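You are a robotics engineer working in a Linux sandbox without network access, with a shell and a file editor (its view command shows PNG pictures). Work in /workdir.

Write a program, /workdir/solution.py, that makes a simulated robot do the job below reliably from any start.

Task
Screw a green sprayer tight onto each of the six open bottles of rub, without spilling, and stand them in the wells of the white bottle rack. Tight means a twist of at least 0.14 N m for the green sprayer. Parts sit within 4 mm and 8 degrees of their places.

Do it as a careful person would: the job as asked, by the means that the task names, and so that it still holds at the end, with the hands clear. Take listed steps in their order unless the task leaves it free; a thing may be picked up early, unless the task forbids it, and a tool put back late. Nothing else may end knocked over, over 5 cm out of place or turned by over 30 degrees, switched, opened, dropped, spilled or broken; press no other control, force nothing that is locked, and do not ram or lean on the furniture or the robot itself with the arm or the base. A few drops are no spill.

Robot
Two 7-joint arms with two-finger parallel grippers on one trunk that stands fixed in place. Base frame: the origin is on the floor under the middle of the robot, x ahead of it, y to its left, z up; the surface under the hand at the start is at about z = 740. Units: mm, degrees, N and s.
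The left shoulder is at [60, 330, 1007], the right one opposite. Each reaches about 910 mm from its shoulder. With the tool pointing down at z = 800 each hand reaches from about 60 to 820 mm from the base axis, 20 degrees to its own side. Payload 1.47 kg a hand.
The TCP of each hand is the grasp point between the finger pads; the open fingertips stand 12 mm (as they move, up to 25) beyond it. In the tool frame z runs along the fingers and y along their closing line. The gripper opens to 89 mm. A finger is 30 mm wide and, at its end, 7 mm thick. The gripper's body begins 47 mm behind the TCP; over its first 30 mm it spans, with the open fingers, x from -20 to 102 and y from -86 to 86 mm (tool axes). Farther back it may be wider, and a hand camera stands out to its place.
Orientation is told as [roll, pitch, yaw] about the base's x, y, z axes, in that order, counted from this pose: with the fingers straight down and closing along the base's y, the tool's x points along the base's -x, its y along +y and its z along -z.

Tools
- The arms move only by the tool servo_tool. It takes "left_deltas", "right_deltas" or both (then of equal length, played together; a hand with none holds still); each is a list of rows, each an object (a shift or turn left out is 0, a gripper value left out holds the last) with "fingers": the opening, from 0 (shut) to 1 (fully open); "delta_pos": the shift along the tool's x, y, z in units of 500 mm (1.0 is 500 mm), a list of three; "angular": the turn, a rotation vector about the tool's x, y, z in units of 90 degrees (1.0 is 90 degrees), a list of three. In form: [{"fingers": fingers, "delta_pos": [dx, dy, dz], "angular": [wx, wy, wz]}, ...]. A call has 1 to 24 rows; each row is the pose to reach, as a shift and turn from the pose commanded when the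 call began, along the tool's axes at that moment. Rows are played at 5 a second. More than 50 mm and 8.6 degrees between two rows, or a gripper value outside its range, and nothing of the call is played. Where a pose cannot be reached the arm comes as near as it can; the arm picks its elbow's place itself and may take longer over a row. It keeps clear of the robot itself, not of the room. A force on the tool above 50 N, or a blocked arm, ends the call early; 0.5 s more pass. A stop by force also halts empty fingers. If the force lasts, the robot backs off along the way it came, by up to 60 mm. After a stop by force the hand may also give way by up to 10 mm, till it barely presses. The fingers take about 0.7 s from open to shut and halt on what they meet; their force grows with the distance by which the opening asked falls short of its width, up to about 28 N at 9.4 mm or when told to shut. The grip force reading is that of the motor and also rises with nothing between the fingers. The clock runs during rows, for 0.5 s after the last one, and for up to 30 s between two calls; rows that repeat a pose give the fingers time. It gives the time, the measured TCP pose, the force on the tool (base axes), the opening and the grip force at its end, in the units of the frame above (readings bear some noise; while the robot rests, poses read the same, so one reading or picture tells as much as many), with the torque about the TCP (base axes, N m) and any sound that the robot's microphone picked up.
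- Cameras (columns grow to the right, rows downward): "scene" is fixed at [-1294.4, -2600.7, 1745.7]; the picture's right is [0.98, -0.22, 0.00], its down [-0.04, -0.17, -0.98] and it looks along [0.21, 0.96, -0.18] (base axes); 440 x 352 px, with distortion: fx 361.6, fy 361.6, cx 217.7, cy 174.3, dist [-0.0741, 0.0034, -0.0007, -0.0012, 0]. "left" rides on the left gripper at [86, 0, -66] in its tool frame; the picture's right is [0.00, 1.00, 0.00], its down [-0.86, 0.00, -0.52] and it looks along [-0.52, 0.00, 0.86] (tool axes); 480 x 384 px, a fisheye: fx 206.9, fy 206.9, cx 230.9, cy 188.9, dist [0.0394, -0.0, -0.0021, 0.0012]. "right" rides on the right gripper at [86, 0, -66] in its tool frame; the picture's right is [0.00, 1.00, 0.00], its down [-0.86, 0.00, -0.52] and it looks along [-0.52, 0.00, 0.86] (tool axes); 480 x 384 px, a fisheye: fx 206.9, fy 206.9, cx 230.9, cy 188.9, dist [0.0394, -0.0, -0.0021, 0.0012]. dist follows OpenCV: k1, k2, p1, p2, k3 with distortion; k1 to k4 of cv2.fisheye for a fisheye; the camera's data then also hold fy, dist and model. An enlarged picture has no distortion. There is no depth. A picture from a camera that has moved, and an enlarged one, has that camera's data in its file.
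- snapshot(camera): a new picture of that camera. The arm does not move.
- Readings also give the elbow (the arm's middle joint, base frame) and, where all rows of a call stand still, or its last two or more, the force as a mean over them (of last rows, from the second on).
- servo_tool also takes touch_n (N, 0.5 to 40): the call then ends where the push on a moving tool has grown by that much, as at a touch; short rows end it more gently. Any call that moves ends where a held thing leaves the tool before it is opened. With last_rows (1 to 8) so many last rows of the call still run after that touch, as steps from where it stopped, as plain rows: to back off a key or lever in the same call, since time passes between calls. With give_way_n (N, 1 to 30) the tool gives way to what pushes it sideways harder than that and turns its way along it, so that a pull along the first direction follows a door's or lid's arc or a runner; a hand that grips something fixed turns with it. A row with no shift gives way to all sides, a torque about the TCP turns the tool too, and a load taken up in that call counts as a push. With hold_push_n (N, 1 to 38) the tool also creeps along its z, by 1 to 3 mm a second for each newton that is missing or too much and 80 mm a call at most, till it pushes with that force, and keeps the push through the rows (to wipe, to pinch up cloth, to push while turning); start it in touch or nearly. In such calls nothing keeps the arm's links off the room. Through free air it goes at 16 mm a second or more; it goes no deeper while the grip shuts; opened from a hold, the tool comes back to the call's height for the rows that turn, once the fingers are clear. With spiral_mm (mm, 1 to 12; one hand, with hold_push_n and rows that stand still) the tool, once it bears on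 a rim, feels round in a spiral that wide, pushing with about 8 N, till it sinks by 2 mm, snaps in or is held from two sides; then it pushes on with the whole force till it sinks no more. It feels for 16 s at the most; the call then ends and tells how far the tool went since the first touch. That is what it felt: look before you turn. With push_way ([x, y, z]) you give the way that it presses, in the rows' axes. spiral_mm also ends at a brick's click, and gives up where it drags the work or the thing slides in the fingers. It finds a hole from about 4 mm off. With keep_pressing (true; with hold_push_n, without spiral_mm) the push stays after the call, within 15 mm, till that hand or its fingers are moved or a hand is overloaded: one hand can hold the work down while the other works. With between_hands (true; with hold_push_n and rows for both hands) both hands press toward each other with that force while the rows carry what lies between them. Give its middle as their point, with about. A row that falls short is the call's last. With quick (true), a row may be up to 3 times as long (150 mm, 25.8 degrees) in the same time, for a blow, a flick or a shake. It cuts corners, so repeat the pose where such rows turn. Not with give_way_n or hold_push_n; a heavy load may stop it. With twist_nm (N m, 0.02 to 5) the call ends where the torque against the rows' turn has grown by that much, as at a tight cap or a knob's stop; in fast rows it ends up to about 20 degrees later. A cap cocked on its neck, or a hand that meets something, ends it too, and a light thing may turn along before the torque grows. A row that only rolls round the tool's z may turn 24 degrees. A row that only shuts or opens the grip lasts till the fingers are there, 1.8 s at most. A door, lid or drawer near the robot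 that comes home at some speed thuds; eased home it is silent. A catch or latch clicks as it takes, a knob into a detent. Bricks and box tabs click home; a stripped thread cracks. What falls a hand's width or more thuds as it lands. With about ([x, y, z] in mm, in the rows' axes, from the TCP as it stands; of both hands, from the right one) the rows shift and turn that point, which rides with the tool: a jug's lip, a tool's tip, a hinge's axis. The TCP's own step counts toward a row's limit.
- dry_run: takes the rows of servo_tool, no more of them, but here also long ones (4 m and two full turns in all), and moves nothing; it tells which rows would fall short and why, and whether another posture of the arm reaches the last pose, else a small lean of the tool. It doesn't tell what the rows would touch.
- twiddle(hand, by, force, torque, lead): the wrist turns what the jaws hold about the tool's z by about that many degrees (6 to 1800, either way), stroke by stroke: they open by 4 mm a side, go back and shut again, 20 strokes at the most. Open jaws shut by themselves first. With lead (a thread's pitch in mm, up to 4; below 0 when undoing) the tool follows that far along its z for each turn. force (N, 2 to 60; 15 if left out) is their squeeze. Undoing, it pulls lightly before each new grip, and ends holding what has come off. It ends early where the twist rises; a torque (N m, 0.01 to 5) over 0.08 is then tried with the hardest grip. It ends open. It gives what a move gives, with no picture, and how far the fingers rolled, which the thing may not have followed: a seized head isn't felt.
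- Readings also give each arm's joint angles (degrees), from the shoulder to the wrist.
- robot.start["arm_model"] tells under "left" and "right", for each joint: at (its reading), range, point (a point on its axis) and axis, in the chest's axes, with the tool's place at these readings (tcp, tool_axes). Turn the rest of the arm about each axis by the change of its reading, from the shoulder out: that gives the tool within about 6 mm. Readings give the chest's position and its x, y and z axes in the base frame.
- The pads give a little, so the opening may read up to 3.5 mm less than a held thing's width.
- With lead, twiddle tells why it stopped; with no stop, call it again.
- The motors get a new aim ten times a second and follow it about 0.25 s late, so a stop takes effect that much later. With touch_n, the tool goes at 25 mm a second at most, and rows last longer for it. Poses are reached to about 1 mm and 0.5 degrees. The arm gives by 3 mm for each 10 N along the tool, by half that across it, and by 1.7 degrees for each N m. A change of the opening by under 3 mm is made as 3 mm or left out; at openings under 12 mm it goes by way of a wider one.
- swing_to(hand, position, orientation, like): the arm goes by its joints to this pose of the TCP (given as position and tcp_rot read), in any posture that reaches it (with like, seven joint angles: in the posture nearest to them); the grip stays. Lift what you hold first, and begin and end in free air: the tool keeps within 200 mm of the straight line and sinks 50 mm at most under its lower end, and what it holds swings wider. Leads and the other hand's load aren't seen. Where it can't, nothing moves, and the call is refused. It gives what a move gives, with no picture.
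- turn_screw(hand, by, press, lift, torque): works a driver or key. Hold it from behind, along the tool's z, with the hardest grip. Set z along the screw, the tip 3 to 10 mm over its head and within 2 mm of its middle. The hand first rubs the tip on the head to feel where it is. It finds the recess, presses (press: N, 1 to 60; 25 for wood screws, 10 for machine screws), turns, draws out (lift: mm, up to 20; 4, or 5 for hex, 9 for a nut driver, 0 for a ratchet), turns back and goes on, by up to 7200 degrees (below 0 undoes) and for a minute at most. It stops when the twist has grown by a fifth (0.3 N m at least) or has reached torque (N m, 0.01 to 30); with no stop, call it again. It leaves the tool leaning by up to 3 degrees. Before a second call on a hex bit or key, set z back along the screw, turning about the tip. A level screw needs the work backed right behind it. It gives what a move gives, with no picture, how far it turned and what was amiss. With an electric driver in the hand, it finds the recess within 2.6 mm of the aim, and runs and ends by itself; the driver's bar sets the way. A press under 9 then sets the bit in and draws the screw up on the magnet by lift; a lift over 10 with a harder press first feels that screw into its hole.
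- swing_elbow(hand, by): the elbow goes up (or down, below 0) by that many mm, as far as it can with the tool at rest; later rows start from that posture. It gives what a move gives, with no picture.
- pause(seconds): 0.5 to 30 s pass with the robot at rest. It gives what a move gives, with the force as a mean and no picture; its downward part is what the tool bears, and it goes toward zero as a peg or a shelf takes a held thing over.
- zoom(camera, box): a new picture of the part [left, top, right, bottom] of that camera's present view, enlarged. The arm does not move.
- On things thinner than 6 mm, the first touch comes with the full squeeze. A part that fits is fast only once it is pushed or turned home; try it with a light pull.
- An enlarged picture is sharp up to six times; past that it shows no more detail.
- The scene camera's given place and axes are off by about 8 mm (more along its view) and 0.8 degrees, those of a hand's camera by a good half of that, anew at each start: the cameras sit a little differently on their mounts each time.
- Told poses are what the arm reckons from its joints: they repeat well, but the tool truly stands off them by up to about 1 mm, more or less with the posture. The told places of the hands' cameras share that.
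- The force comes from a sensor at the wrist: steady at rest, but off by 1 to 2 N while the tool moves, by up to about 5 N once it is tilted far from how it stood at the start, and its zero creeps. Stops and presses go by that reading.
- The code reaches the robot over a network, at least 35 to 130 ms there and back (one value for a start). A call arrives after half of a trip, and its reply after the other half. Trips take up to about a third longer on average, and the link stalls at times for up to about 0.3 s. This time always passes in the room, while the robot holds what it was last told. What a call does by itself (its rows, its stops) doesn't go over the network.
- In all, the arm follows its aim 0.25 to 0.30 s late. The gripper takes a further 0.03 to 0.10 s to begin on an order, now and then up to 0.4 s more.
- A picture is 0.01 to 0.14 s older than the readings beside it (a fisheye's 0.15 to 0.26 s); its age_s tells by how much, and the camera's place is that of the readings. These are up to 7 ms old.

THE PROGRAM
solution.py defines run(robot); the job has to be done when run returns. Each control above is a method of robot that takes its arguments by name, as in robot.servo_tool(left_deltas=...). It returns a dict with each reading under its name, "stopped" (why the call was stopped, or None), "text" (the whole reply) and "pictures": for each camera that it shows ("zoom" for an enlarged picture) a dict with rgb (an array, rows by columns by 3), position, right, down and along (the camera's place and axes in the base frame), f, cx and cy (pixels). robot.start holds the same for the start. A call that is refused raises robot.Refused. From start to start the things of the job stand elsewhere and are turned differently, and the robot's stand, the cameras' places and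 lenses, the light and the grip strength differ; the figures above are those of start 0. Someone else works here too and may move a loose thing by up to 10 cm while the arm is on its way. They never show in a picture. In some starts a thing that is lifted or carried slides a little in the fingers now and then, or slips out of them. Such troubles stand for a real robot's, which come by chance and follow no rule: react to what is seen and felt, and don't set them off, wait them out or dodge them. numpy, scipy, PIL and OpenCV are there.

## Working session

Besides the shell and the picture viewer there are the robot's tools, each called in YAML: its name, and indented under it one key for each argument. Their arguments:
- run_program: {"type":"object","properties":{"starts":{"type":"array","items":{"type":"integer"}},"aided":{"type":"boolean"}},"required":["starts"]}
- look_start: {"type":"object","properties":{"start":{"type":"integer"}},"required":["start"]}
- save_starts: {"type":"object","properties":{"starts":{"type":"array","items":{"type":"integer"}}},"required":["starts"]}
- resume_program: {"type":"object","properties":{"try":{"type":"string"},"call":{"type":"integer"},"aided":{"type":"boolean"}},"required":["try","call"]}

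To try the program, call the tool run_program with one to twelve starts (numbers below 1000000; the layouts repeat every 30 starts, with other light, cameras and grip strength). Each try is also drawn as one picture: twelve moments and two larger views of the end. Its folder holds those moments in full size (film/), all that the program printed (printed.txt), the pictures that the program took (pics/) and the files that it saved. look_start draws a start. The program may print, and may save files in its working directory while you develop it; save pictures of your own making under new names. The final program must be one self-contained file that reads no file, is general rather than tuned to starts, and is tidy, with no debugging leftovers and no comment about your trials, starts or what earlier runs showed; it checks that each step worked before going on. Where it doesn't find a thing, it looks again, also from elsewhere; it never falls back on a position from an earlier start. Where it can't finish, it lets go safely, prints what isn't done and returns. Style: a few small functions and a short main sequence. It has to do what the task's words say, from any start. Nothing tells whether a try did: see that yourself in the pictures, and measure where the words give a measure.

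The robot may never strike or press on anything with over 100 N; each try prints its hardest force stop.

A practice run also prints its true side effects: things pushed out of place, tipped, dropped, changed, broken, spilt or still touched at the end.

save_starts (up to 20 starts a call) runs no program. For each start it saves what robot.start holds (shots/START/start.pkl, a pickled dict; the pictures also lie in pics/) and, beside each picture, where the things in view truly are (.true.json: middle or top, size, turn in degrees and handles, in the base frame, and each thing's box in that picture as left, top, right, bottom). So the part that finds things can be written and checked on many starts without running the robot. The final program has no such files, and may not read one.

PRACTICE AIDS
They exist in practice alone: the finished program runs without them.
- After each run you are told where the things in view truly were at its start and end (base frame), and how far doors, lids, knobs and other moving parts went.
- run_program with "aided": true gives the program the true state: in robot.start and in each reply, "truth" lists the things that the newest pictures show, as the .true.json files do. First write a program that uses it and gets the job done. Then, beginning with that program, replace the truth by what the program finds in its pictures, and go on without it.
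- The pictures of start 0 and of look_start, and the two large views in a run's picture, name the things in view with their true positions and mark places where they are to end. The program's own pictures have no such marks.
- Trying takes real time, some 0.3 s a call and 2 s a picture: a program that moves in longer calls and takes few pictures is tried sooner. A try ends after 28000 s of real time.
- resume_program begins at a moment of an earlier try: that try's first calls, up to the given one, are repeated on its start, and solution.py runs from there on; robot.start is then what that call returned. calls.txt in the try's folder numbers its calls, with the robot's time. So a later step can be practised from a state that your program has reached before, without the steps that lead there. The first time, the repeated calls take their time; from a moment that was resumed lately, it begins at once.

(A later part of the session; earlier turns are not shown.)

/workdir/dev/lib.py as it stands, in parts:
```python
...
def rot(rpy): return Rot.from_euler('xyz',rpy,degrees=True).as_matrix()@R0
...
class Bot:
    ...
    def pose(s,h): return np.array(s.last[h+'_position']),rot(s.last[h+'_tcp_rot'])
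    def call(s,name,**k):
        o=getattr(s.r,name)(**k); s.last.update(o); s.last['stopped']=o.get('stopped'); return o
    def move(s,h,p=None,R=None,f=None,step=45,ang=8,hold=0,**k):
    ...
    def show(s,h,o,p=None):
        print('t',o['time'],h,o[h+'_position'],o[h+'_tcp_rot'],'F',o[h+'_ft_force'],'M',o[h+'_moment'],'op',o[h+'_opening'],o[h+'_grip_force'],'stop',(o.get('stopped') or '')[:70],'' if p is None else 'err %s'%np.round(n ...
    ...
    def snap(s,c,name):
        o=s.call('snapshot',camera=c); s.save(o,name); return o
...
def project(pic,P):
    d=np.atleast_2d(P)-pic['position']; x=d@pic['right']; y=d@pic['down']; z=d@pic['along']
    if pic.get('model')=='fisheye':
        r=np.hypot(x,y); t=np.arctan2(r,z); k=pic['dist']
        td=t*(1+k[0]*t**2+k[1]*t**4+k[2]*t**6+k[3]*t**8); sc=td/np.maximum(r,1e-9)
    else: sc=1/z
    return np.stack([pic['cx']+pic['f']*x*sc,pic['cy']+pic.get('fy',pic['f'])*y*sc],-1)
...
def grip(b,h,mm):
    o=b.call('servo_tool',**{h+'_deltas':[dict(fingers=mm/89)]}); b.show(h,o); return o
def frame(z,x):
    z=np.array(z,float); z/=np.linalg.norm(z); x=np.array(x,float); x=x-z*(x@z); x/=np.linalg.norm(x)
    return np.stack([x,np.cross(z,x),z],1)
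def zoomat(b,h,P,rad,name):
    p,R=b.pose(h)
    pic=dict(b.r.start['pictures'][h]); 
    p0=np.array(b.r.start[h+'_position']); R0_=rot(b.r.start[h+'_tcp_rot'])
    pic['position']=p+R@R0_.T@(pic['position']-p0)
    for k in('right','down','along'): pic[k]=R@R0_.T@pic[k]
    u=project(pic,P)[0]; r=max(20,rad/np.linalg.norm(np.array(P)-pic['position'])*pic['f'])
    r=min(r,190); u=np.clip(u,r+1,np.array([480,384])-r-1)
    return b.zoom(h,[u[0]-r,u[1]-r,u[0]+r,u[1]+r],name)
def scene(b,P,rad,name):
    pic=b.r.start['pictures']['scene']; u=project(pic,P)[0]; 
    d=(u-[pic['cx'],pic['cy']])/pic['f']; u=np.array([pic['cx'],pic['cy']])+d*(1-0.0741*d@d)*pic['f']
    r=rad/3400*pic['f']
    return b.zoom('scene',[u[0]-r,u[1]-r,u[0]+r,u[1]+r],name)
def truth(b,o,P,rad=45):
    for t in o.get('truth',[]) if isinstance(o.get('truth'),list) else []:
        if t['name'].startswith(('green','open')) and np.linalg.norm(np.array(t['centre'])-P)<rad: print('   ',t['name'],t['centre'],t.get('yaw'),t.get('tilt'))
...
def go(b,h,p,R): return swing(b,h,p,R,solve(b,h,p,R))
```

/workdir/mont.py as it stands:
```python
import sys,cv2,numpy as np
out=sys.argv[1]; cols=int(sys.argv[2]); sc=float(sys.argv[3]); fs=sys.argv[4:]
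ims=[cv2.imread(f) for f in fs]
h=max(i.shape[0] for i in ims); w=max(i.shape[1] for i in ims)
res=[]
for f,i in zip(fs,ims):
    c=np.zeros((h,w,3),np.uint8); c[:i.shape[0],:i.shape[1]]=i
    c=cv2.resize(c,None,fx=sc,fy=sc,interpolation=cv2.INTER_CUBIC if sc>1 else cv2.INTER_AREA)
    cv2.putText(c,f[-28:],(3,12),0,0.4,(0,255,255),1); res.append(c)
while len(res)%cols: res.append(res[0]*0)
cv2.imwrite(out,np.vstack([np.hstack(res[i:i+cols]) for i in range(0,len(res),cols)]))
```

View /workdir/pics/m.png

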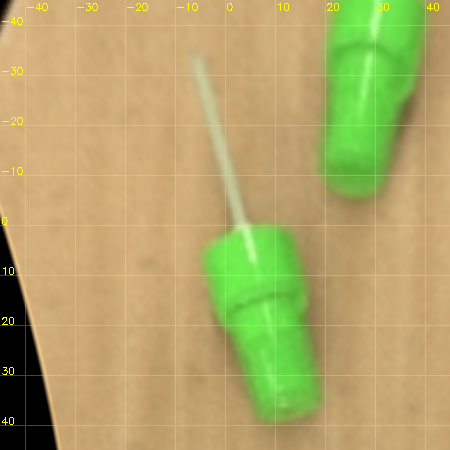

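```bash
cd /workdir; cat > dev/e3.py <<'E'
Z=np.array([0,0,1.])
def heading(pic,c):
    g=np.arange(-42,42,.5); X,Y=np.meshgrid(g,g); P=np.stack([X+c[0],Y+c[1],X*0+749],-1)
    u=project(pic,P.reshape(-1,3)).reshape(*X.shape,2).astype(np.float32)
    im=cv2.remap(pic['rgb'],u[...,0],u[...,1],cv2.INTER_LINEAR).astype(float)
    m=(im[...,1]>1.3*im[...,0])&(im[...,1]>1.5*im[...,2])
    q=np.stack([X[m],Y[m]],1); w,v=np.linalg.eigh(np.cov(q.T)); d=v[:,1]
    if d@q.mean(0)>0: d=-d
    print('heading',np.degrees(np.arctan2(d[1],d[0])),q.mean(0))
    return np.r_[d,0]
def run(robot):
    b=Bot(robot)
    c=np.array([423,139,752.])
    b.move('right',[380,-250,1050],rot([0,0,0]))
    b.move('left',c+[86,0,100],rot([0,0,0]))
    u=heading(b.snap('left','h')['pictures']['left'],c)
    R=frame(-Z,u); p=c+u*1+Z*14.5
    grip(b,'left',34)
    go(b,'left',p+Z*100,R)
    b.move('left',p+Z*20,R); b.move('left',p,R,step=10)
    zoomat(b,'left',c,50,'p0')
    grip(b,'left',0)
    b.move('left',p+Z*150,R)
    o=zoomat(b,'left',c+Z*150,50,'p1'); truth(b,o,c+Z*150)
    S=np.array([430,0,1000.]); t=np.radians(7)
    d=np.array([0,-1,0.])
    Rl=frame(d*np.cos(t)+Z*np.sin(t),-Z)
    go(b,'left',S-Rl@[-1,0,14.5],Rl)
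    o=zoomat(b,'left',S,50,'p2'); truth(b,o,S)
    Rr=rot([0,0,0])
    grip(b,'right',30)
    b.move('right',S+Z*120,Rr)
    o=zoomat(b,'right',S,50,'p3'); truth(b,o,S)
    b.move('right',S+Z*(17+25),Rr,step=15,touch_n=4)
    o=zoomat(b,'right',S,50,'p4'); truth(b,o,S)
    grip(b,'right',0)
    grip(b,'left',40)
    b.move('left',b.pose('left')[0]-d*100)
    o=zoomat(b,'left',S,60,'p5'); truth(b,o,S)
    o=zoomat(b,'right',S,50,'p6'); truth(b,o,S)
    B=np.array([444,-109,798.])
    b.move('right',B+Z*(42+60),Rr)
    o=zoomat(b,'right',B+Z*20,50,'p7'); truth(b,o,B+Z*20,55)
    b.move('right',B+Z*(42+10),Rr,step=10,touch_n=3)
    b.move('right',B+Z*(42-12),Rr,step=2,touch_n=3)
    o=zoomat(b,'right',B,50,'p8'); truth(b,o,B)
E
cat dev/lib.py dev/e3.py > solution.py
```

```text
(no output)
```

run_program:
  starts: [3]
  aided: true

```text
start 3: the program ran to its end; ended at 36 s after 28 calls; force stops 0; side effects: cap sprayer is still touched; picture: runs/008_start3/film.png
truly, at the start (base frame, mm): white bottle rack middle [530.0, 43.0, 750.0], turned -89.0 degrees; open bottle of rub middle [441.0, -167.0, 771.0], turned -46.0 degrees; open bottle of rub middle [501.0, -170.0, 771.0], turned 1.0 degrees; open bottle of rub middle [561.0, -173.0, 771.0], turned 48.0 degrees; open bottle of rub middle [444.0, -109.0, 771.0], turned 95.0 degrees; open bottle of rub middle [504.0, -112.0, 771.0], turned 142.0 degrees; open bottle of rub middle [564.0, -115.0, 771.0], turned -171.0 degrees; green sprayer middle [472.0, 274.0, 752.0], turned 102.0 degrees; green sprayer middle [423.0, 139.0, 752.0], turned 163.0 degrees; green sprayer middle [434.0, 2.0, 752.0], turned 51.0 degrees; green sprayer middle [663.0, 329.0, 752.0], turned 74.0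 degrees; green sprayer middle [564.0, 362.0, 752.0], turned -139.0 degrees; green sprayer middle [646.0, 48.0, 752.0], turned 31.0 degrees; pink sprayer holder middle [555.0, 245.0, 764.0], turned -90.0 degrees; small blue tray middle [502.0, -141.0, 747.0], turned -93.0 degrees; capping leaflet middle [784.0, 24.0, 873.0], turned -82.0 degrees
truly, at the end (base frame, mm): white bottle rack middle [530.0, 43.0, 750.0], turned -89.0 degrees; open bottle of rub middle [441.0, -167.0, 771.0], turned -46.0 degrees; open bottle of rub middle [501.0, -170.0, 771.0], turned 1.0 degrees; open bottle of rub middle [561.0, -173.0, 771.0], turned 48.0 degrees; open bottle of rub middle [444.0, -108.0, 771.0], turned 96.0 degrees; open bottle of rub middle [504.0, -112.0, 771.0], turned 142.0 degrees; open bottle of rub middle [564.0, -115.0, 771.0], turned -171.0 degrees; green sprayer middle [472.0, 274.0, 752.0], turned 102.0 degrees; green sprayer middle [444.0, -108.0, 789.0], turned 80.0 degrees; green sprayer middle [434.0, 2.0, 752.0], turned 51.0 degrees; green sprayer middle [663.0, 329.0, 752.0], turned 74.0 degrees; green sprayer middle [564.0, 362.0, 752.0], turned -139.0 degrees; green sprayer middle [646.0, 48.0, 752.0], turned 31.0 degrees; small blue tray middle [502.0, -141.0, 747.0], turned -93.0 degrees; pink sprayer holder middle [555.0, 245.0, 764.0], turned -90.0 degrees; capping leaflet middle [784.0, 24.0, 873.0], turned -82.0 degrees
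, -0.1] M [-0.01, -0.01, 0.01] op 33.9 0.0 stop  err [-0.4  0.6 -0.7] []
t 7.8 left [424.5, 136.8, 787.4] [-0.1, -0.2, 104.6] F [0.3, 0.1, -0.1] M [-0.02, 0.03, 0.0] op 33.9 0.0 stop  err [ 1.2 -1.2  0.9] []
t 9.0 left [422.3, 138.8, 765.9] [-0.2, -0.2, 104.5] F [0.1, 0.0, 0.4] M [-0.01, 0.01, 0.01] op 33.9 0.0 stop  err [-1.   0.8 -0.6] []
t 10.2 left [422.3, 138.7, 766.1] [-0.2, -0.2, 104.5] F [0.0, -0.4, 0.5] M [0.04, 0.0, 0.01] op 20.0 28.2 stop   []
t 11.6 left [423.7, 139.1, 916.4] [0.2, 0.1, 104.6] F [0.0, -0.3, -0.5] M [0.04, -0.01, 0.0] op 20.0 27.9 stop  err [ 0.4  1.1 -0.1] []
    green sprayer [424.0, 139.0, 903.0] 158.0 98
ik left [ 31.  10. -21. 141. 104.  94.  31.] 0.0
t 15.7 left [430.3, 14.6, 997.4] [-179.6, -83.0, 89.6] F [0.0, -0.4, -0.1] M [-0.02, -0.01, 0.03] op 20.0 28.1 stop  err [0.3 0.3 0.2] []
    green sprayer [430.0, 0.0, 1000.0] 79.0 1
t 17.3 right [380.2, -250.2, 1050.3] [0.0, 0.0, 0.1] F [-0.2, -0.4, 0.0] M [0.05, -0.03, 0.0] op 30.1 0.0 stop   []
t 19.9 right [430.6, -1.2, 1120.0] [-0.1, 0.0, 0.1] F [-0.2, 0.1, 0.1] M [-0.02, -0.05, 0.0] op 30.1 0.1 stop  err [ 0.6 -1.2  0. ] []
    green sprayer [430.0, 0.0, 1000.0] 79.0 1
t 24.5 right [429.8, 1.4, 1041.5] [-0.1, 0.0, -0.5] F [0.0, -0.1, 0.1] M [0.01, 0.0, 0.0] op 30.1 0.1 stop  err [-0.2  1.4 -0.5] []
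    green sprayer [430.0, 0.0, 1000.0] 79.0 1
t 25.7 right [430.1, 0.8, 1041.7] [-0.2, 0.0, -0.5] F [0.1, -1.9, 0.2] M [-0.23, 0.04, -0.04] op 16.3 28.0 stop   []
t 26.8 left [430.1, 14.2, 997.4] [-179.7, -83.0, 89.7] F [-0.1, -0.5, -0.1] M [-0.03, -0.01, 0.03] op 40.0 0.1 stop   []
t 28.0 left [429.8, 114.5, 996.8] [-179.3, -83.1, 89.4] F [-0.2, -0.4, 0.0] M [-0.01, -0.01, 0.06] op 40.0 0.1 stop  err [-0.3  0.3 -0.6] []
    green sprayer [430.0, 1.0, 1000.0] 80.0 1
    green sprayer [430.0, 1.0, 1000.0] 80.0 1
t 30.5 right [444.6, -107.6, 899.4] [0.2, 0.1, 0.1] F [0.0, -0.1, 0.0] M [0.01, -0.01, 0.0] op 16.3 27.6 stop  err [ 0.6  1.4 -0.6] []
    open bottle of rub [444.0, -109.0, 771.0] 95.0 0
    green sprayer [444.0, -107.0, 857.0] 80.0 1
t 33.3 right [444.4, -109.7, 849.6] [0.2, 0.1, 0.1] F [-0.1, -0.2, 0.0] M [0.01, -0.01, 0.0] op 16.3 27.8 stop  err [ 0.4 -0.7 -0.4] []
t 36.2 right [443.7, -108.1, 831.1] [-0.3, -0.4, 0.1] F [-0.2, 0.1, 0.2] M [0.0, 0.0, 0.0] op 16.3 28.0 stop stopped in row 11 (right hand): the force on the tool changed by as mu err [-0.3  0.9  3.1] []
    open bottle of rub [444.0, -108.0, 771.0] 96.0 1
    green sprayer [444.0, -108.0, 789.0] 80.0 1
```

```bash
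cd /workdir; tail -3 runs/008_start3/calls.txt; cat >> dev/lib.py <<'E'
def turn(b,h,deg,dz=0,step=10,**k):
    n=int(np.ceil(abs(deg)/step))
    rows=[dict(delta_pos=[0,0,dz*i/n/500],angular=[0,0,deg*i/n/90]) for i in range(1,n+1)]
    o=b.call('servo_tool',**{h+'_deltas':rows},**k); b.show(h,o); return o
def peek(b,P,rad=45,cam='scene'):
    o=b.call('zoom',camera=cam,box=[300,180,400,260]); truth(b,o,np.array(P),rad)
E
cat > dev/e4.py <<'E'
Z=np.array([0,0,1.])
def run(robot):
    b=Bot(robot); B=np.array([444,-109,790.])
    print(robot.start.keys(), list(robot.start['pictures']))
    def see():
        o=b.call('snapshot',camera='right'); truth(b,o,B)
    turn(b,'right',40); see()
    turn(b,'right',40,hold_push_n=5); see()
    turn(b,'right',60,hold_push_n=10); see()
    o=turn(b,'right',60,hold_push_n=20); see()
    o=turn(b,'right',60,hold_push_n=20); see()
    print(o['text'])
    o=b.call('twiddle',hand='right',by=360,lead=3); print(o['text']); see()
E
cat dev/lib.py dev/e4.py > solution.py
```

```text
26 33.3 s servo_tool
27 36.2 s servo_tool
28 36.4 s zoom
```

resume_program:
  try: "008_start3"
  call: 28
  aided: true

```text
start 3: the program ran to its end; ended at 73 s after 12 calls; force stops 0; side effects: none; picture: runs/009_start3/film.png
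truly, at the start (base frame, mm): white bottle rack middle [530.0, 43.0, 750.0], turned -89.0 degrees; open bottle of rub middle [441.0, -167.0, 771.0], turned -46.0 degrees; open bottle of rub middle [501.0, -170.0, 771.0], turned 1.0 degrees; open bottle of rub middle [561.0, -173.0, 771.0], turned 48.0 degrees; open bottle of rub middle [444.0, -109.0, 771.0], turned 95.0 degrees; open bottle of rub middle [504.0, -112.0, 771.0], turned 142.0 degrees; open bottle of rub middle [564.0, -115.0, 771.0], turned -171.0 degrees; green sprayer middle [472.0, 274.0, 752.0], turned 102.0 degrees; green sprayer middle [423.0, 139.0, 752.0], turned 163.0 degrees; green sprayer middle [434.0, 2.0, 752.0], turned 51.0 degrees; green sprayer middle [663.0, 329.0, 752.0], turned 74.0 degrees; green sprayer middle [564.0, 362.0, 752.0], turned -139.0 degrees; green sprayer middle [646.0, 48.0, 752.0], turned 31.0 degrees; pink sprayer holder middle [555.0, 245.0, 764.0], turned -90.0 degrees; small blue tray middle [502.0, -141.0, 747.0], turned -93.0 degrees; capping leaflet middle [784.0, 24.0, 873.0], turned -82.0 degrees
truly, at the end (base frame, mm): white bottle rack middle [530.0, 43.0, 750.0], turned -89.0 degrees; open bottle of rub middle [441.0, -167.0, 771.0], turned -46.0 degrees; open bottle of rub middle [501.0, -170.0, 771.0], turned 1.0 degrees; open bottle of rub middle [561.0, -173.0, 771.0], turned 48.0 degrees; open bottle of rub middle [444.0, -106.0, 771.0], turned 55.0 degrees; open bottle of rub middle [504.0, -112.0, 771.0], turned 142.0 degrees; open bottle of rub middle [564.0, -115.0, 771.0], turned -171.0 degrees; green sprayer middle [472.0, 274.0, 752.0], turned 102.0 degrees; green sprayer middle [444.0, -106.0, 787.0], turned -180.0 degrees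; green sprayer middle [434.0, 2.0, 752.0], turned 51.0 degrees; green sprayer middle [663.0, 329.0, 752.0], turned 74.0 degrees; green sprayer middle [564.0, 362.0, 752.0], turned -139.0 degrees; green sprayer middle [646.0, 48.0, 752.0], turned 31.0 degrees; small blue tray middle [502.0, -141.0, 747.0], turned -93.0 degrees; pink sprayer holder middle [555.0, 245.0, 764.0], turned -90.0 degrees; capping leaflet middle [784.0, 24.0, 873.0], turned -82.0 degrees
 830.7] [-0.1, -0.2, -79.9] F [-1.0, -1.0, 4.4] M [-0.01, 0.1, 0.01] op 16.3 28.4 stop   []
    open bottle of rub [446.0, -108.0, 771.0] 52.0 1
    green sprayer [445.0, -108.0, 789.0] 0.0 1
t 41.4 right [445.5, -107.5, 829.8] [0.2, 0.1, -140.0] F [-1.2, 0.2, 8.3] M [0.14, 0.08, 0.01] op 16.3 28.2 stop   []
    open bottle of rub [446.0, -108.0, 771.0] 51.0 1
    green sprayer [446.0, -107.0, 788.0] -60.0 1
t 43.4 right [447.6, -107.4, 829.2] [-0.2, 0.4, 159.8] F [-2.3, -2.0, 19.1] M [-0.09, 0.05, 0.01] op 16.3 27.3 stop   []
    open bottle of rub [448.0, -107.0, 771.0] 50.0 1
    green sprayer [448.0, -107.0, 787.0] -120.0 1
t 45.3 right [447.7, -107.5, 828.7] [-0.5, 0.3, 100.1] F [-2.4, -0.1, 20.1] M [-0.09, 0.13, 0.02] op 16.3 28.0 stop   []
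    open bottle of rub [448.0, -107.0, 771.0] 49.0 1
    green sprayer [448.0, -108.0, 787.0] -180.0 1
time: 45.3
left_position: [429.8, 114.2, 997.3]
left_tcp_rot: [-179.9, -83.0, 89.8]
left_ft_force: [-0.4, -0.8, 0.1]
left_moment: [0.0, 0.0, 0.07]
left_opening: 40.0
left_grip_force: 0.0
left_joint angles: [20.3, 9.4, -27.4, 141.4, 89.8, 103.2, 30.4]
left_elbow: [157.0, 320.2, 1287.9]
right_position: [447.7, -107.5, 828.7]
right_tcp_rot: [-0.5, 0.3, 100.1]
right_ft_force: [-2.4, -0.1, 20.1]
right_moment: [-0.09, 0.13, 0.02]
right_opening: 16.3
right_grip_force: 28.0
right_joint angles: [107.2, 44.1, -82.7, 128.6, 53.7, 58.4, 72.1]
right_elbow: [48.0, -115.1, 1212.7]
right joints allow a turn about the tool's z of: [110.0, -280.0]
chest position: [-0.4, 0.1, 1006.9]
chest axes: [[1.0, 0.0, 0.0004], [0.0, 1.0, -0.0001], [-0.0004, 0.0001, 1.0]]
time: 73.1
left_position: [430.2, 114.1, 997.1]
left_tcp_rot: [-179.7, -83.0, 89.7]
left_ft_force: [-0.4, -0.5, -0.4]
left_mean force: [-0.33, -0.62, -0.21]
left_moment: [-0.06, -0.01, 0.07]
left_opening: 40.0
left_grip_force: 0.0
left_joint angles: [20.3, 9.4, -27.3, 141.4, 89.9, 103.2, 30.4]
left_elbow: [157.0, 320.2, 1287.9]
right_position: [444.3, -108.8, 828.0]
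right_tcp_rot: [-0.5, 0.6, 100.0]
right_ft_force: [0.0, -0.2, -0.1]
right_mean force: [0.03, -0.28, -0.09]
right_moment: [0.03, 0.0, 0.0]
right_opening: 25.3
right_grip_force: 0.1
right_joint angles: [100.7, 23.3, -71.5, 131.8, 31.2, 44.6, 87.5]
right_elbow: [84.1, -192.1, 1268.9]
chest position: [-0.1, -0.0, 1006.9]
chest axes: [[1.0, 0.0, 0.0], [0.0, 1.0, 0.0], [0.0, 0.0, 1.0]]
fingers rolled: 360.0
strokes: 4
    open bottle of rub [444.0, -106.0, 771.0] 55.0 0
    green sprayer [444.0, -106.0, 787.0] -180.0 0
```

```bash
cd /workdir; head -8 runs/009_start3/printed.txt | cut -c1-700; cat runs/009_start3/calls.txt | tail -13
```

```text
dict_keys(['stopped', 'text', 'time', 'left_position', 'left_tcp_rot', 'left_ft_force', 'left_moment', 'left_opening', 'left_grip_force', 'left_joint angles', 'left_elbow', 'right_position', 'right_tcp_rot', 'right_ft_force', 'right_moment', 'right_opening', 'right_grip_force', 'right_joint angles', 'right_elbow', 'chest position', 'chest axes', '2.64 times; it has an f, cx and cy of its own', 'truth', 'pictures', 'arm_model']) ['zoom']
t 37.8 right [444.2, -108.8, 831.3] [-0.1, -0.3, -39.8] F [-0.1, -0.1, 0.1] M [0.01, 0.0, 0.01] op 16.3 27.9 stop   []
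    open bottle of rub [445.0, -109.0, 771.0] 56.0 1
    green sprayer [444.0, -109.0, 789.0] 40.0 1
t 39.4 right [445.0, -108.1, 830.7] [-0.1, -0.2, -79.9] F [-1.0, -1.0, 4.4] M [-0.01, 0.1, 0.01] op 16.3 28.4 stop   []
    open bottle of rub [446.0, -108.0, 771.0] 52.0 1
    green sprayer [445.0, -108.0, 789.0] 0.0 1
t 41.4 right [445.5, -107.5, 829.8] [0.2, 0.1, -140.0] F [-1.2, 0.2, 8.3] M [0.14, 0.08, 0.01] op 16.3 28.2 stop   []
28 36.4 s zoom
29 37.8 s servo_tool
30 38.0 s snapshot
31 39.4 s servo_tool
32 39.5 s snapshot
33 41.4 s servo_tool
34 41.5 s snapshot
35 43.4 s servo_tool
36 43.5 s snapshot
37 45.3 s servo_tool
38 45.5 s snapshot
39 73.1 s twiddle
40 73.2 s snapshot
```

```bash
cd /workdir; cat > dev/e4.py <<'E'
Z=np.array([0,0,1.])
def run(robot):
    b=Bot(robot); B=np.array([444,-109,790.])
    def see():
        o=b.call('snapshot',camera='right'); truth(b,o,B)
    for k in range(3):
        grip(b,'right',28)
        p,R=b.pose('right')
        if k==0:
            b.move('right',[446,-108,829],R); 
        turn(b,'right',-240,step=20)
        grip(b,'right',0); see()
        for i in range(4):
            o=turn(b,'right',60,hold_push_n=15,twist_nm=0.2); see()
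            if o['stopped']: print(o['text']); return
E
cat dev/lib.py dev/e4.py > solution.py
```

```text
(no output)
```

resume_program:
  try: "009_start3"
  call: 38
  aided: true

```text
start 3: the program ran to its end; ended at 91 s after 37 calls; force stops 0; side effects: cap bottle is still touched; picture: runs/010_start3/film.png
truly, at the start (base frame, mm): white bottle rack middle [530.0, 43.0, 750.0], turned -89.0 degrees; open bottle of rub middle [441.0, -167.0, 771.0], turned -46.0 degrees; open bottle of rub middle [501.0, -170.0, 771.0], turned 1.0 degrees; open bottle of rub middle [561.0, -173.0, 771.0], turned 48.0 degrees; open bottle of rub middle [444.0, -109.0, 771.0], turned 95.0 degrees; open bottle of rub middle [504.0, -112.0, 771.0], turned 142.0 degrees; open bottle of rub middle [564.0, -115.0, 771.0], turned -171.0 degrees; green sprayer middle [472.0, 274.0, 752.0], turned 102.0 degrees; green sprayer middle [423.0, 139.0, 752.0], turned 163.0 degrees; green sprayer middle [434.0, 2.0, 752.0], turned 51.0 degrees; green sprayer middle [663.0, 329.0, 752.0], turned 74.0 degrees; green sprayer middle [564.0, 362.0, 752.0], turned -139.0 degrees; green sprayer middle [646.0, 48.0, 752.0], turned 31.0 degrees; pink sprayer holder middle [555.0, 245.0, 764.0], turned -90.0 degrees; small blue tray middle [502.0, -141.0, 747.0], turned -93.0 degrees; capping leaflet middle [784.0, 24.0, 873.0], turned -82.0 degrees
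truly, at the end (base frame, mm): white bottle rack middle [530.0, 43.0, 750.0], turned -89.0 degrees; open bottle of rub middle [441.0, -165.0, 771.0], turned -46.0 degrees; open bottle of rub middle [500.0, -169.0, 771.0], turned 1.0 degrees; open bottle of rub middle [560.0, -172.0, 771.0], turned 48.0 degrees; open bottle of rub middle [444.0, -101.0, 771.0], turned -65.0 degrees; open bottle of rub middle [504.0, -111.0, 771.0], turned 142.0 degrees; open bottle of rub middle [564.0, -114.0, 771.0], turned -171.0 degrees; green sprayer middle [472.0, 274.0, 752.0], turned 102.0 degrees; green sprayer middle [444.0, -101.0, 785.0], turned -157.0 degrees; green sprayer middle [434.0, 2.0, 752.0], turned 51.0 degrees; green sprayer middle [646.0, 48.0, 752.0], turned 31.0 degrees; small blue tray middle [502.0, -140.0, 747.0], turned -93.0 degrees; pink sprayer holder middle [555.0, 245.0, 764.0], turned -90.0 degrees; capping leaflet middle [784.0, 24.0, 873.0], turned -82.0 degrees; teal face cloth middle [708.0, -425.0, 765.0], its own corners [[811.0, -408.0, 747.0], [719.0, -491.0, 743.0], [741.0, -503.0, 744.0], [753.0, -346.0, 747.0]], 23% lying open
.03, 0.02, 0.0] op 28.5 0.0 stop   []
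t 66.4 right [441.9, -109.0, 810.3] [-0.1, -0.3, -20.0] F [-0.1, -0.3, 0.1] M [0.04, 0.0, -0.01] op 20.3 28.4 stop   []
    open bottle of rub [444.0, -109.0, 771.0] 27.0 1
    green sprayer [444.0, -109.0, 786.0] -59.0 1
t 68.8 right [446.6, -107.1, 809.6] [0.5, -0.4, -79.8] F [0.2, -1.5, 14.0] M [-0.09, 0.03, 0.04] op 20.3 27.9 stop   []
    open bottle of rub [448.0, -108.0, 771.0] -27.0 1
    green sprayer [448.0, -108.0, 785.0] -119.0 1
t 71.2 right [446.7, -107.9, 809.5] [0.1, 0.4, -139.8] F [0.1, -2.3, 15.2] M [-0.1, 0.12, 0.04] op 20.3 28.1 stop   []
    open bottle of rub [447.0, -108.0, 771.0] -86.0 1
    green sprayer [446.0, -108.0, 785.0] -179.0 1
t 74.0 right [445.6, -107.3, 809.6] [-0.3, 0.3, 160.2] F [-1.5, -1.8, 17.1] M [-0.02, 0.14, 0.02] op 20.3 27.7 stop   []
    open bottle of rub [445.0, -107.0, 771.0] -146.0 1
    green sprayer [445.0, -107.0, 785.0] 121.0 1
t 76.7 right [445.4, -107.2, 809.6] [-0.7, -0.1, 100.2] F [0.2, -1.1, 13.6] M [0.06, -0.01, 0.02] op 20.0 28.1 stop   []
    open bottle of rub [446.0, -106.0, 771.0] 154.0 0
    green sprayer [446.0, -106.0, 785.0] 61.0 0
t 78.3 right [445.4, -107.2, 809.9] [-0.8, 0.0, 100.1] F [0.1, -0.3, 0.1] M [0.03, 0.02, 0.0] op 28.0 0.1 stop   []
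t 81.4 right [442.5, -109.1, 802.4] [0.0, -0.4, -20.0] F [-0.1, -0.2, 0.0] M [0.03, -0.02, 0.0] op 28.0 0.1 stop   []
t 82.4 right [442.4, -109.0, 802.4] [0.0, -0.4, -20.1] F [-0.1, -0.2, -0.1] M [0.02, -0.02, 0.0] op 25.3 28.0 stop   []
    open bottle of rub [449.0, -111.0, 771.0] 175.0 0
    green sprayer [449.0, -111.0, 785.0] 82.0 0
t 84.4 right [447.1, -108.2, 802.5] [0.6, 0.0, -80.0] F [1.7, -2.8, 13.9] M [-0.12, 0.04, 0.05] op 25.3 27.8 stop   []
    open bottle of rub [448.0, -114.0, 771.0] 115.0 0
    green sprayer [448.0, -114.0, 785.0] 22.0 0
t 86.4 right [446.9, -106.6, 802.4] [0.5, 0.7, -139.9] F [0.7, -1.2, 15.4] M [-0.13, 0.03, 0.05] op 25.3 27.2 stop   []
    open bottle of rub [443.0, -110.0, 771.0] 55.0 0
    green sprayer [443.0, -110.0, 785.0] -38.0 0
t 88.3 right [446.4, -108.2, 802.2] [0.1, 0.8, 159.9] F [1.0, -4.2, 15.4] M [-0.17, 0.08, 0.06] op 25.3 27.7 stop   []
    open bottle of rub [442.0, -106.0, 771.0] -5.0 0
    green sprayer [442.0, -106.0, 785.0] -98.0 0
t 90.3 right [444.7, -107.5, 802.2] [-0.5, -0.2, 100.3] F [-2.0, -2.1, 14.3] M [0.05, 0.15, 0.07] op 25.3 27.6 stop   []
    open bottle of rub [444.0, -101.0, 771.0] -65.0 0
    green sprayer [444.0, -101.0, 785.0] -157.0 0
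```

```bash
cd /workdir; head -24 runs/010_start3/printed.txt | cut -c1-200
```

```text
t 47.7 right [447.4, -108.6, 828.1] [-0.4, 0.3, 99.9] F [0.0, -0.2, 0.1] M [0.03, 0.0, 0.01] op 28.0 0.0 stop   []
t 48.5 right [441.7, -108.8, 819.7] [-0.4, 0.3, 100.0] F [0.0, -0.2, 0.1] M [0.03, -0.01, 0.01] op 28.0 0.1 stop  err [-4.3 -0.8 -9.3] []
t 51.6 right [441.3, -108.6, 819.4] [-0.1, -0.4, -19.7] F [0.1, -0.4, -0.2] M [0.04, 0.02, 0.0] op 28.0 0.0 stop   []
t 52.6 right [442.1, -108.6, 820.0] [-0.1, -0.3, -19.9] F [-0.5, -0.2, 1.3] M [-0.03, 0.02, 0.0] op 20.3 28.0 stop   []
    open bottle of rub [446.0, -108.0, 772.0] 49.0 3
    green sprayer [446.0, -109.0, 788.0] -179.0 3
t 54.6 right [445.3, -106.0, 818.9] [0.4, 0.1, -80.0] F [0.3, 0.9, 13.7] M [0.01, 0.06, 0.01] op 20.3 28.0 stop   []
    open bottle of rub [447.0, -108.0, 771.0] 44.0 2
    green sprayer [447.0, -109.0, 787.0] 121.0 3
t 56.6 right [447.2, -106.6, 818.5] [0.4, 0.6, -140.0] F [2.2, 0.3, 15.9] M [0.08, 0.02, 0.01] op 20.3 27.7 stop   []
    open bottle of rub [446.0, -109.0, 771.0] 40.0 3
    green sprayer [446.0, -109.0, 786.0] 61.0 3
t 58.6 right [446.5, -108.5, 817.9] [-0.4, 0.9, 160.0] F [1.8, -2.2, 14.5] M [-0.01, -0.01, 0.01] op 20.3 28.3 stop   []
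    open bottle of rub [445.0, -108.0, 771.0] 37.0 2
    green sprayer [444.0, -108.0, 786.0] 1.0 2
t 60.5 right [445.3, -108.7, 817.2] [-0.6, -0.2, 100.1] F [-1.4, -0.8, 14.7] M [0.15, 0.02, 0.03] op 20.3 28.3 stop   []
    open bottle of rub [445.0, -106.0, 771.0] 27.0 1
    green sprayer [445.0, -106.0, 785.0] -59.0 1
t 62.1 right [445.4, -109.1, 816.7] [-0.6, -0.1, 99.9] F [0.0, -0.2, 0.0] M [0.03, 0.01, 0.0] op 28.5 0.0 stop   []
t 65.2 right [441.7, -108.6, 810.3] [-0.1, -0.3, -19.9] F [0.1, -0.2, -0.2] M [0.03, 0.02, 0.0] op 28.5 0.0 stop   []
t 66.4 right [441.9, -109.0, 810.3] [-0.1, -0.3, -20.0] F [-0.1, -0.3, 0.1] M [0.04, 0.0, -0.01] op 20.3 28.4 stop   []
    open bottle of rub [444.0, -109.0, 771.0] 27.0 1
    green sprayer [444.0, -109.0, 786.0] -59.0 1
t 68.8 right [446.6, -107.1, 809.6] [0.5, -0.4, -79.8] F [0.2, -1.5, 14.0] M [-0.09, 0.03, 0.04] op 20.3 27.9 stop   []
```

```bash
cd /workdir; grep -n "66.4\|65.2" runs/010_start3/calls.txt; cat > dev/e4.py <<'E'
Z=np.array([0,0,1.])
def run(robot):
    b=Bot(robot); S=np.array([400,0,930.])
    def see():
        o=b.call('snapshot',camera='right'); truth(b,o,S)
    p,R=b.pose('right')
    b.move('right',p+Z*120)
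    b.move('right',S+Z*55,rot([0,0,0])); see()
    d=np.array([0,-1,0.]); Rl=frame(d,-Z)
    grip(b,'left',50)
    b.move('left',S-d*90,Rl)
    zoomat(b,'left',S+Z*20,60,'q0')
    zoomat(b,'right',S+Z*20,60,'q1')
    b.move('left',S-d*8+[2,0,0],Rl,step=20)
    grip(b,'left',0); see()
    zoomat(b,'left',S+Z*20,60,'q2')
    scene(b,S+Z*50,250,'q3')
    for i in range(22):
        o=turn(b,'right',8); print('      left M',o['left_moment'],o['left_ft_force'],[l for l in o['text'].split('\n') if 'sound' in l or 'heard' in l]); 
        if i%2: see()
E
cat dev/lib.py dev/e4.py > solution.py
```

```text
53:53 65.2 s servo_tool
54:54 66.4 s servo_tool
```

resume_program:
  try: "010_start3"
  call: 54
  aided: true

```text
start 3: the program crashed; ended at 71 s after 5 calls; force stops 0; side effects: cap sprayer is still touched; picture: runs/011_start3/film.png
truly, at the start (base frame, mm): white bottle rack middle [530.0, 43.0, 750.0], turned -89.0 degrees; open bottle of rub middle [441.0, -167.0, 771.0], turned -46.0 degrees; open bottle of rub middle [501.0, -170.0, 771.0], turned 1.0 degrees; open bottle of rub middle [561.0, -173.0, 771.0], turned 48.0 degrees; open bottle of rub middle [444.0, -109.0, 771.0], turned 95.0 degrees; open bottle of rub middle [504.0, -112.0, 771.0], turned 142.0 degrees; open bottle of rub middle [564.0, -115.0, 771.0], turned -171.0 degrees; green sprayer middle [472.0, 274.0, 752.0], turned 102.0 degrees; green sprayer middle [423.0, 139.0, 752.0], turned 163.0 degrees; green sprayer middle [434.0, 2.0, 752.0], turned 51.0 degrees; green sprayer middle [663.0, 329.0, 752.0], turned 74.0 degrees; green sprayer middle [564.0, 362.0, 752.0], turned -139.0 degrees; green sprayer middle [646.0, 48.0, 752.0], turned 31.0 degrees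; pink sprayer holder middle [555.0, 245.0, 764.0], turned -90.0 degrees; small blue tray middle [502.0, -141.0, 747.0], turned -93.0 degrees; capping leaflet middle [784.0, 24.0, 873.0], turned -82.0 degrees
truly, at the end (base frame, mm): white bottle rack middle [530.0, 43.0, 750.0], turned -89.0 degrees; open bottle of rub middle [441.0, -167.0, 771.0], turned -46.0 degrees; open bottle of rub middle [501.0, -170.0, 771.0], turned 1.0 degrees; open bottle of rub middle [561.0, -173.0, 771.0], turned 48.0 degrees; open bottle of rub middle [401.0, 0.0, 946.0], turned 47.0 degrees; open bottle of rub middle [504.0, -112.0, 771.0], turned 142.0 degrees; open bottle of rub middle [564.0, -115.0, 771.0], turned -171.0 degrees; green sprayer middle [401.0, 0.0, 961.0], turned -39.0 degrees; green sprayer middle [434.0, 2.0, 752.0], turned 51.0 degrees; pink sprayer holder middle [555.0, 245.0, 764.0], turned -90.0 degrees; small blue tray middle [502.0, -141.0, 747.0], turned -93.0 degrees; capping leaflet middle [784.0, 24.0, 873.0], turned -82.0 degrees
t 67.7 right [442.4, -108.4, 929.7] [-0.1, -0.3, -20.0] F [-0.1, -0.2, -0.3] M [0.04, -0.01, 0.0] op 20.3 28.4 stop  err [ 0.4  0.3 -0.6] []
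t 68.9 right [400.2, -0.6, 985.7] [0.0, 0.0, 0.0] F [0.1, -0.7, -0.2] M [0.09, 0.01, 0.01] op 20.3 28.4 stop  err [ 0.2 -0.6  0.7] []
    open bottle of rub [401.0, 0.0, 947.0] 47.0 1
    green sprayer [401.0, 0.0, 961.0] -39.0 1
t 70.1 left [430.0, 114.4, 996.9] [-179.7, -83.0, 89.7] F [-0.5, -0.7, -0.5] M [-0.08, 0.0, 0.08] op 49.9 0.1 stop   []
t 71.1 left [400.2, 90.2, 930.4] [159.7, -89.8, 110.3] F [-0.4, -0.4, 0.1] M [0.02, -0.01, 0.07] op 49.9 0.0 stop  err [0.2 0.2 0.4] []
Traceback (most recent call last):
  File "solution.py", line 124, in run
    zoomat(b,'left',S+Z*20,60,'q0')
    ~~~~~~^^^^^^^^^^^^^^^^^^^^^^^^^
  File "solution.py", line 57, in zoomat
    pic=dict(b.r.start['pictures'][h]);
             ~~~~~~~~~~~~~~~~~~~~~^^^
KeyError: 'left'
```

```bash
cd /workdir/runs/011_start3; cut -c1-170 printed.txt | head -64; python3 ../../mont.py ../../pics/m.png 4 0.85 q?_zoom.png
```

```text
t 67.7 right [442.4, -108.4, 929.7] [-0.1, -0.3, -20.0] F [-0.1, -0.2, -0.3] M [0.04, -0.01, 0.0] op 20.3 28.4 stop  err [ 0.4  0.3 -0.6] []
t 68.9 right [400.2, -0.6, 985.7] [0.0, 0.0, 0.0] F [0.1, -0.7, -0.2] M [0.09, 0.01, 0.01] op 20.3 28.4 stop  err [ 0.2 -0.6  0.7] []
    open bottle of rub [401.0, 0.0, 947.0] 47.0 1
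    green sprayer [401.0, 0.0, 961.0] -39.0 1
t 70.1 left [430.0, 114.4, 996.9] [-179.7, -83.0, 89.7] F [-0.5, -0.7, -0.5] M [-0.08, 0.0, 0.08] op 49.9 0.1 stop   []
t 71.1 left [400.2, 90.2, 930.4] [159.7, -89.8, 110.3] F [-0.4, -0.4, 0.1] M [0.02, -0.01, 0.07] op 49.9 0.0 stop  err [0.2 0.2 0.4] []
Traceback (most recent call last):
  File "solution.py", line 124, in run
    zoomat(b,'left',S+Z*20,60,'q0')
    ~~~~~~^^^^^^^^^^^^^^^^^^^^^^^^^
  File "solution.py", line 57, in zoomat
    pic=dict(b.r.start['pictures'][h]);
             ~~~~~~~~~~~~~~~~~~~~~^^^
KeyError: 'left'[ WARN:0@0.007] global loadsave.cpp:275 findDecoder imread_('q?_zoom.png'): can't open/read file: check file path/integrity
Traceback (most recent call last):
  File "/workdir/runs/011_start3/../../mont.py", line 4, in <module>
    h=max(i.shape[0] for i in ims); w=max(i.shape[1] for i in ims)
  File "/workdir/runs/011_start3/../../mont.py", line 4, in <genexpr>
    h=max(i.shape[0] for i in ims); w=max(i.shape[1] for i in ims)
          ^^^^^^^
AttributeError: 'NoneType' object has no attribute 'shape'
```

View /workdir/pics/m.png

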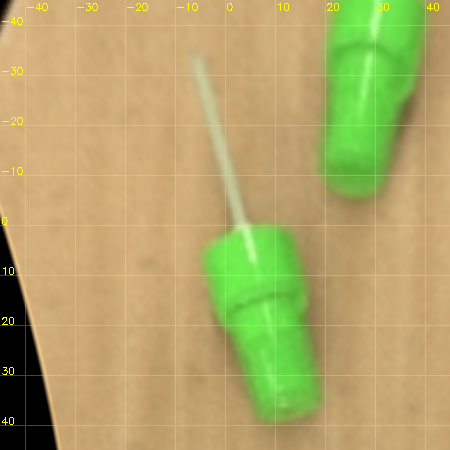

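```bash
cd /workdir; python3 - <<'E'
s=open('/workdir/dev/lib.py').read()
i=s.index("    pic=dict(b.r.start['pictures'][h]);"); j=s.index("    u=project(pic,P)[0]; r=max(20")
s=s[:i]+"    pic=dict(position=p+R@[86,0,-66],right=R[:,1],down=R@[-.856,0,-.517],along=R@[-.517,0,.856],f=206.9,cx=230.9,cy=188.9,dist=[.039,0,0,0],model='fisheye')\n"+s[j:]
s=s.replace("pic=b.r.start['pictures']['scene'];","pic=b.r.start['pictures'].get('scene') or b.call('snapshot',camera='scene')['pictures']['scene'];")
open('/workdir/dev/lib.py','w').write(s)
E
sed -i 's/S=np.array(\[400,0,930.\])/S=np.array([400,0,935.])/; s/S+Z\*55/S+Z*50/' dev/e4.py; cat dev/lib.py dev/e4.py > solution.py
```

```text
(no output)
```

resume_program:
  try: "010_start3"
  call: 54
  aided: true

```text
start 3: the program ran to its end; ended at 96 s after 46 calls; force stops 0; side effects: cap sprayer is still touched; cap bottle is still touched; picture: runs/012_start3/film.png
truly, at the start (base frame, mm): white bottle rack middle [530.0, 43.0, 750.0], turned -89.0 degrees; open bottle of rub middle [441.0, -167.0, 771.0], turned -46.0 degrees; open bottle of rub middle [501.0, -170.0, 771.0], turned 1.0 degrees; open bottle of rub middle [561.0, -173.0, 771.0], turned 48.0 degrees; open bottle of rub middle [444.0, -109.0, 771.0], turned 95.0 degrees; open bottle of rub middle [504.0, -112.0, 771.0], turned 142.0 degrees; open bottle of rub middle [564.0, -115.0, 771.0], turned -171.0 degrees; green sprayer middle [472.0, 274.0, 752.0], turned 102.0 degrees; green sprayer middle [423.0, 139.0, 752.0], turned 163.0 degrees; green sprayer middle [434.0, 2.0, 752.0], turned 51.0 degrees; green sprayer middle [663.0, 329.0, 752.0], turned 74.0 degrees; green sprayer middle [564.0, 362.0, 752.0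], turned -139.0 degrees; green sprayer middle [646.0, 48.0, 752.0], turned 31.0 degrees; pink sprayer holder middle [555.0, 245.0, 764.0], turned -90.0 degrees; small blue tray middle [502.0, -141.0, 747.0], turned -93.0 degrees; capping leaflet middle [784.0, 24.0, 873.0], turned -82.0 degrees
truly, at the end (base frame, mm): white bottle rack middle [530.0, 43.0, 750.0], turned -89.0 degrees; open bottle of rub middle [441.0, -167.0, 771.0], turned -46.0 degrees; open bottle of rub middle [501.0, -170.0, 771.0], turned 1.0 degrees; open bottle of rub middle [561.0, -173.0, 771.0], turned 48.0 degrees; open bottle of rub middle [401.0, 0.0, 947.0], turned 41.0 degrees; open bottle of rub middle [504.0, -112.0, 771.0], turned 142.0 degrees; open bottle of rub middle [564.0, -115.0, 771.0], turned -171.0 degrees; green sprayer middle [472.0, 274.0, 752.0], turned 102.0 degrees; green sprayer middle [401.0, 0.0, 962.0], turned -65.0 degrees; green sprayer middle [434.0, 2.0, 752.0], turned 51.0 degrees; green sprayer middle [663.0, 329.0, 752.0], turned 74.0 degrees; green sprayer middle [564.0, 362.0, 752.0], turned -139.0 degrees; green sprayer middle [646.0, 48.0, 752.0], turned 31.0 degrees; small blue tray middle [502.0, -141.0, 747.0], turned -93.0 degrees; pink sprayer holder middle [555.0, 245.0, 764.0], turned -90.0 degrees; capping leaflet middle [784.0, 24.0, 873.0], turned -82.0 degrees
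 [-2.6, -1.2, 2.8] []
t 86.1 right [400.5, -0.2, 984.8] [-0.1, -0.1, -95.8] F [1.2, -0.3, -2.3] M [0.06, -0.04, 0.35] op 20.0 27.3 stop   []
      left M [-0.02, -0.07, -0.32] [-1.6, -0.6, 2.0] []
    open bottle of rub [401.0, 1.0, 947.0] 42.0 0
    green sprayer [401.0, 1.0, 961.0] -65.0 0
t 87.0 right [400.1, 0.3, 984.8] [0.0, -0.1, -103.7] F [1.9, 0.8, -2.2] M [0.06, 0.01, 0.48] op 20.0 27.5 stop   []
      left M [-0.01, -0.09, -0.45] [-1.9, -1.7, 1.8] []
t 87.9 right [400.5, -0.2, 984.9] [0.1, -0.1, -111.7] F [1.2, 0.1, -2.9] M [0.04, -0.03, 0.37] op 20.3 28.3 stop   []
      left M [0.0, -0.06, -0.32] [-1.5, -0.7, 2.5] []
    open bottle of rub [401.0, 1.0, 947.0] 42.0 0
    green sprayer [401.0, 1.0, 962.0] -65.0 0
t 89.1 right [400.0, -0.2, 985.1] [0.1, -0.2, -119.9] F [1.1, -0.4, -3.1] M [0.04, -0.04, 0.35] op 20.0 28.0 stop   []
      left M [-0.02, -0.08, -0.34] [-1.5, -0.1, 2.8] []
t 89.9 right [400.0, -0.1, 985.1] [0.1, -0.1, -127.5] F [1.2, -0.1, -3.0] M [0.09, -0.02, 0.41] op 20.0 27.3 stop   []
      left M [-0.01, -0.08, -0.36] [-1.6, -1.0, 2.8] []
    open bottle of rub [400.0, 0.0, 947.0] 41.0 0
    green sprayer [400.0, 0.0, 962.0] -65.0 0
t 90.9 right [399.7, -0.2, 985.1] [0.1, -0.2, -135.9] F [1.1, -0.5, -3.2] M [0.04, 0.06, 0.34] op 20.3 27.3 stop   []
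      left M [-0.05, -0.07, -0.28] [-1.2, -0.4, 2.7] []
t 91.7 right [399.5, 0.2, 984.7] [0.1, -0.3, -143.9] F [0.2, -0.6, -1.9] M [0.07, 0.04, 0.41] op 20.0 28.1 stop   []
      left M [0.01, -0.04, -0.35] [-0.4, -0.2, 2.0] []
    open bottle of rub [401.0, 1.0, 947.0] 41.0 0
    green sprayer [401.0, 1.0, 961.0] -65.0 0
t 93.0 right [399.8, 0.2, 984.9] [0.0, 0.1, -151.8] F [0.7, 0.1, -2.4] M [0.09, 0.03, 0.37] op 20.3 27.9 stop   []
      left M [-0.02, -0.09, -0.29] [-1.2, -0.5, 1.9] []
t 93.9 right [400.3, -0.3, 985.3] [-0.2, 0.1, -159.8] F [1.7, 1.5, -2.4] M [0.11, -0.02, 0.3] op 20.0 27.8 stop   []
      left M [-0.01, -0.11, -0.25] [-2.2, -2.5, 2.4] []
    open bottle of rub [400.0, 0.0, 947.0] 42.0 0
    green sprayer [400.0, 0.0, 962.0] -65.0 0
t 94.8 right [399.8, 0.1, 985.2] [0.2, 0.0, -167.6] F [0.0, 0.7, -2.0] M [0.06, 0.01, 0.37] op 20.0 28.0 stop   []
      left M [0.02, -0.05, -0.31] [-0.4, -1.4, 1.9] []
t 95.7 right [399.6, -0.2, 985.2] [0.0, -0.1, -175.9] F [0.7, 0.9, -2.8] M [0.06, -0.02, 0.39] op 20.3 28.0 stop   []
      left M [0.01, -0.06, -0.31] [-1.3, -1.6, 2.6] []
    open bottle of rub [401.0, 0.0, 947.0] 41.0 0
    green sprayer [401.0, 0.0, 962.0] -65.0 0
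```

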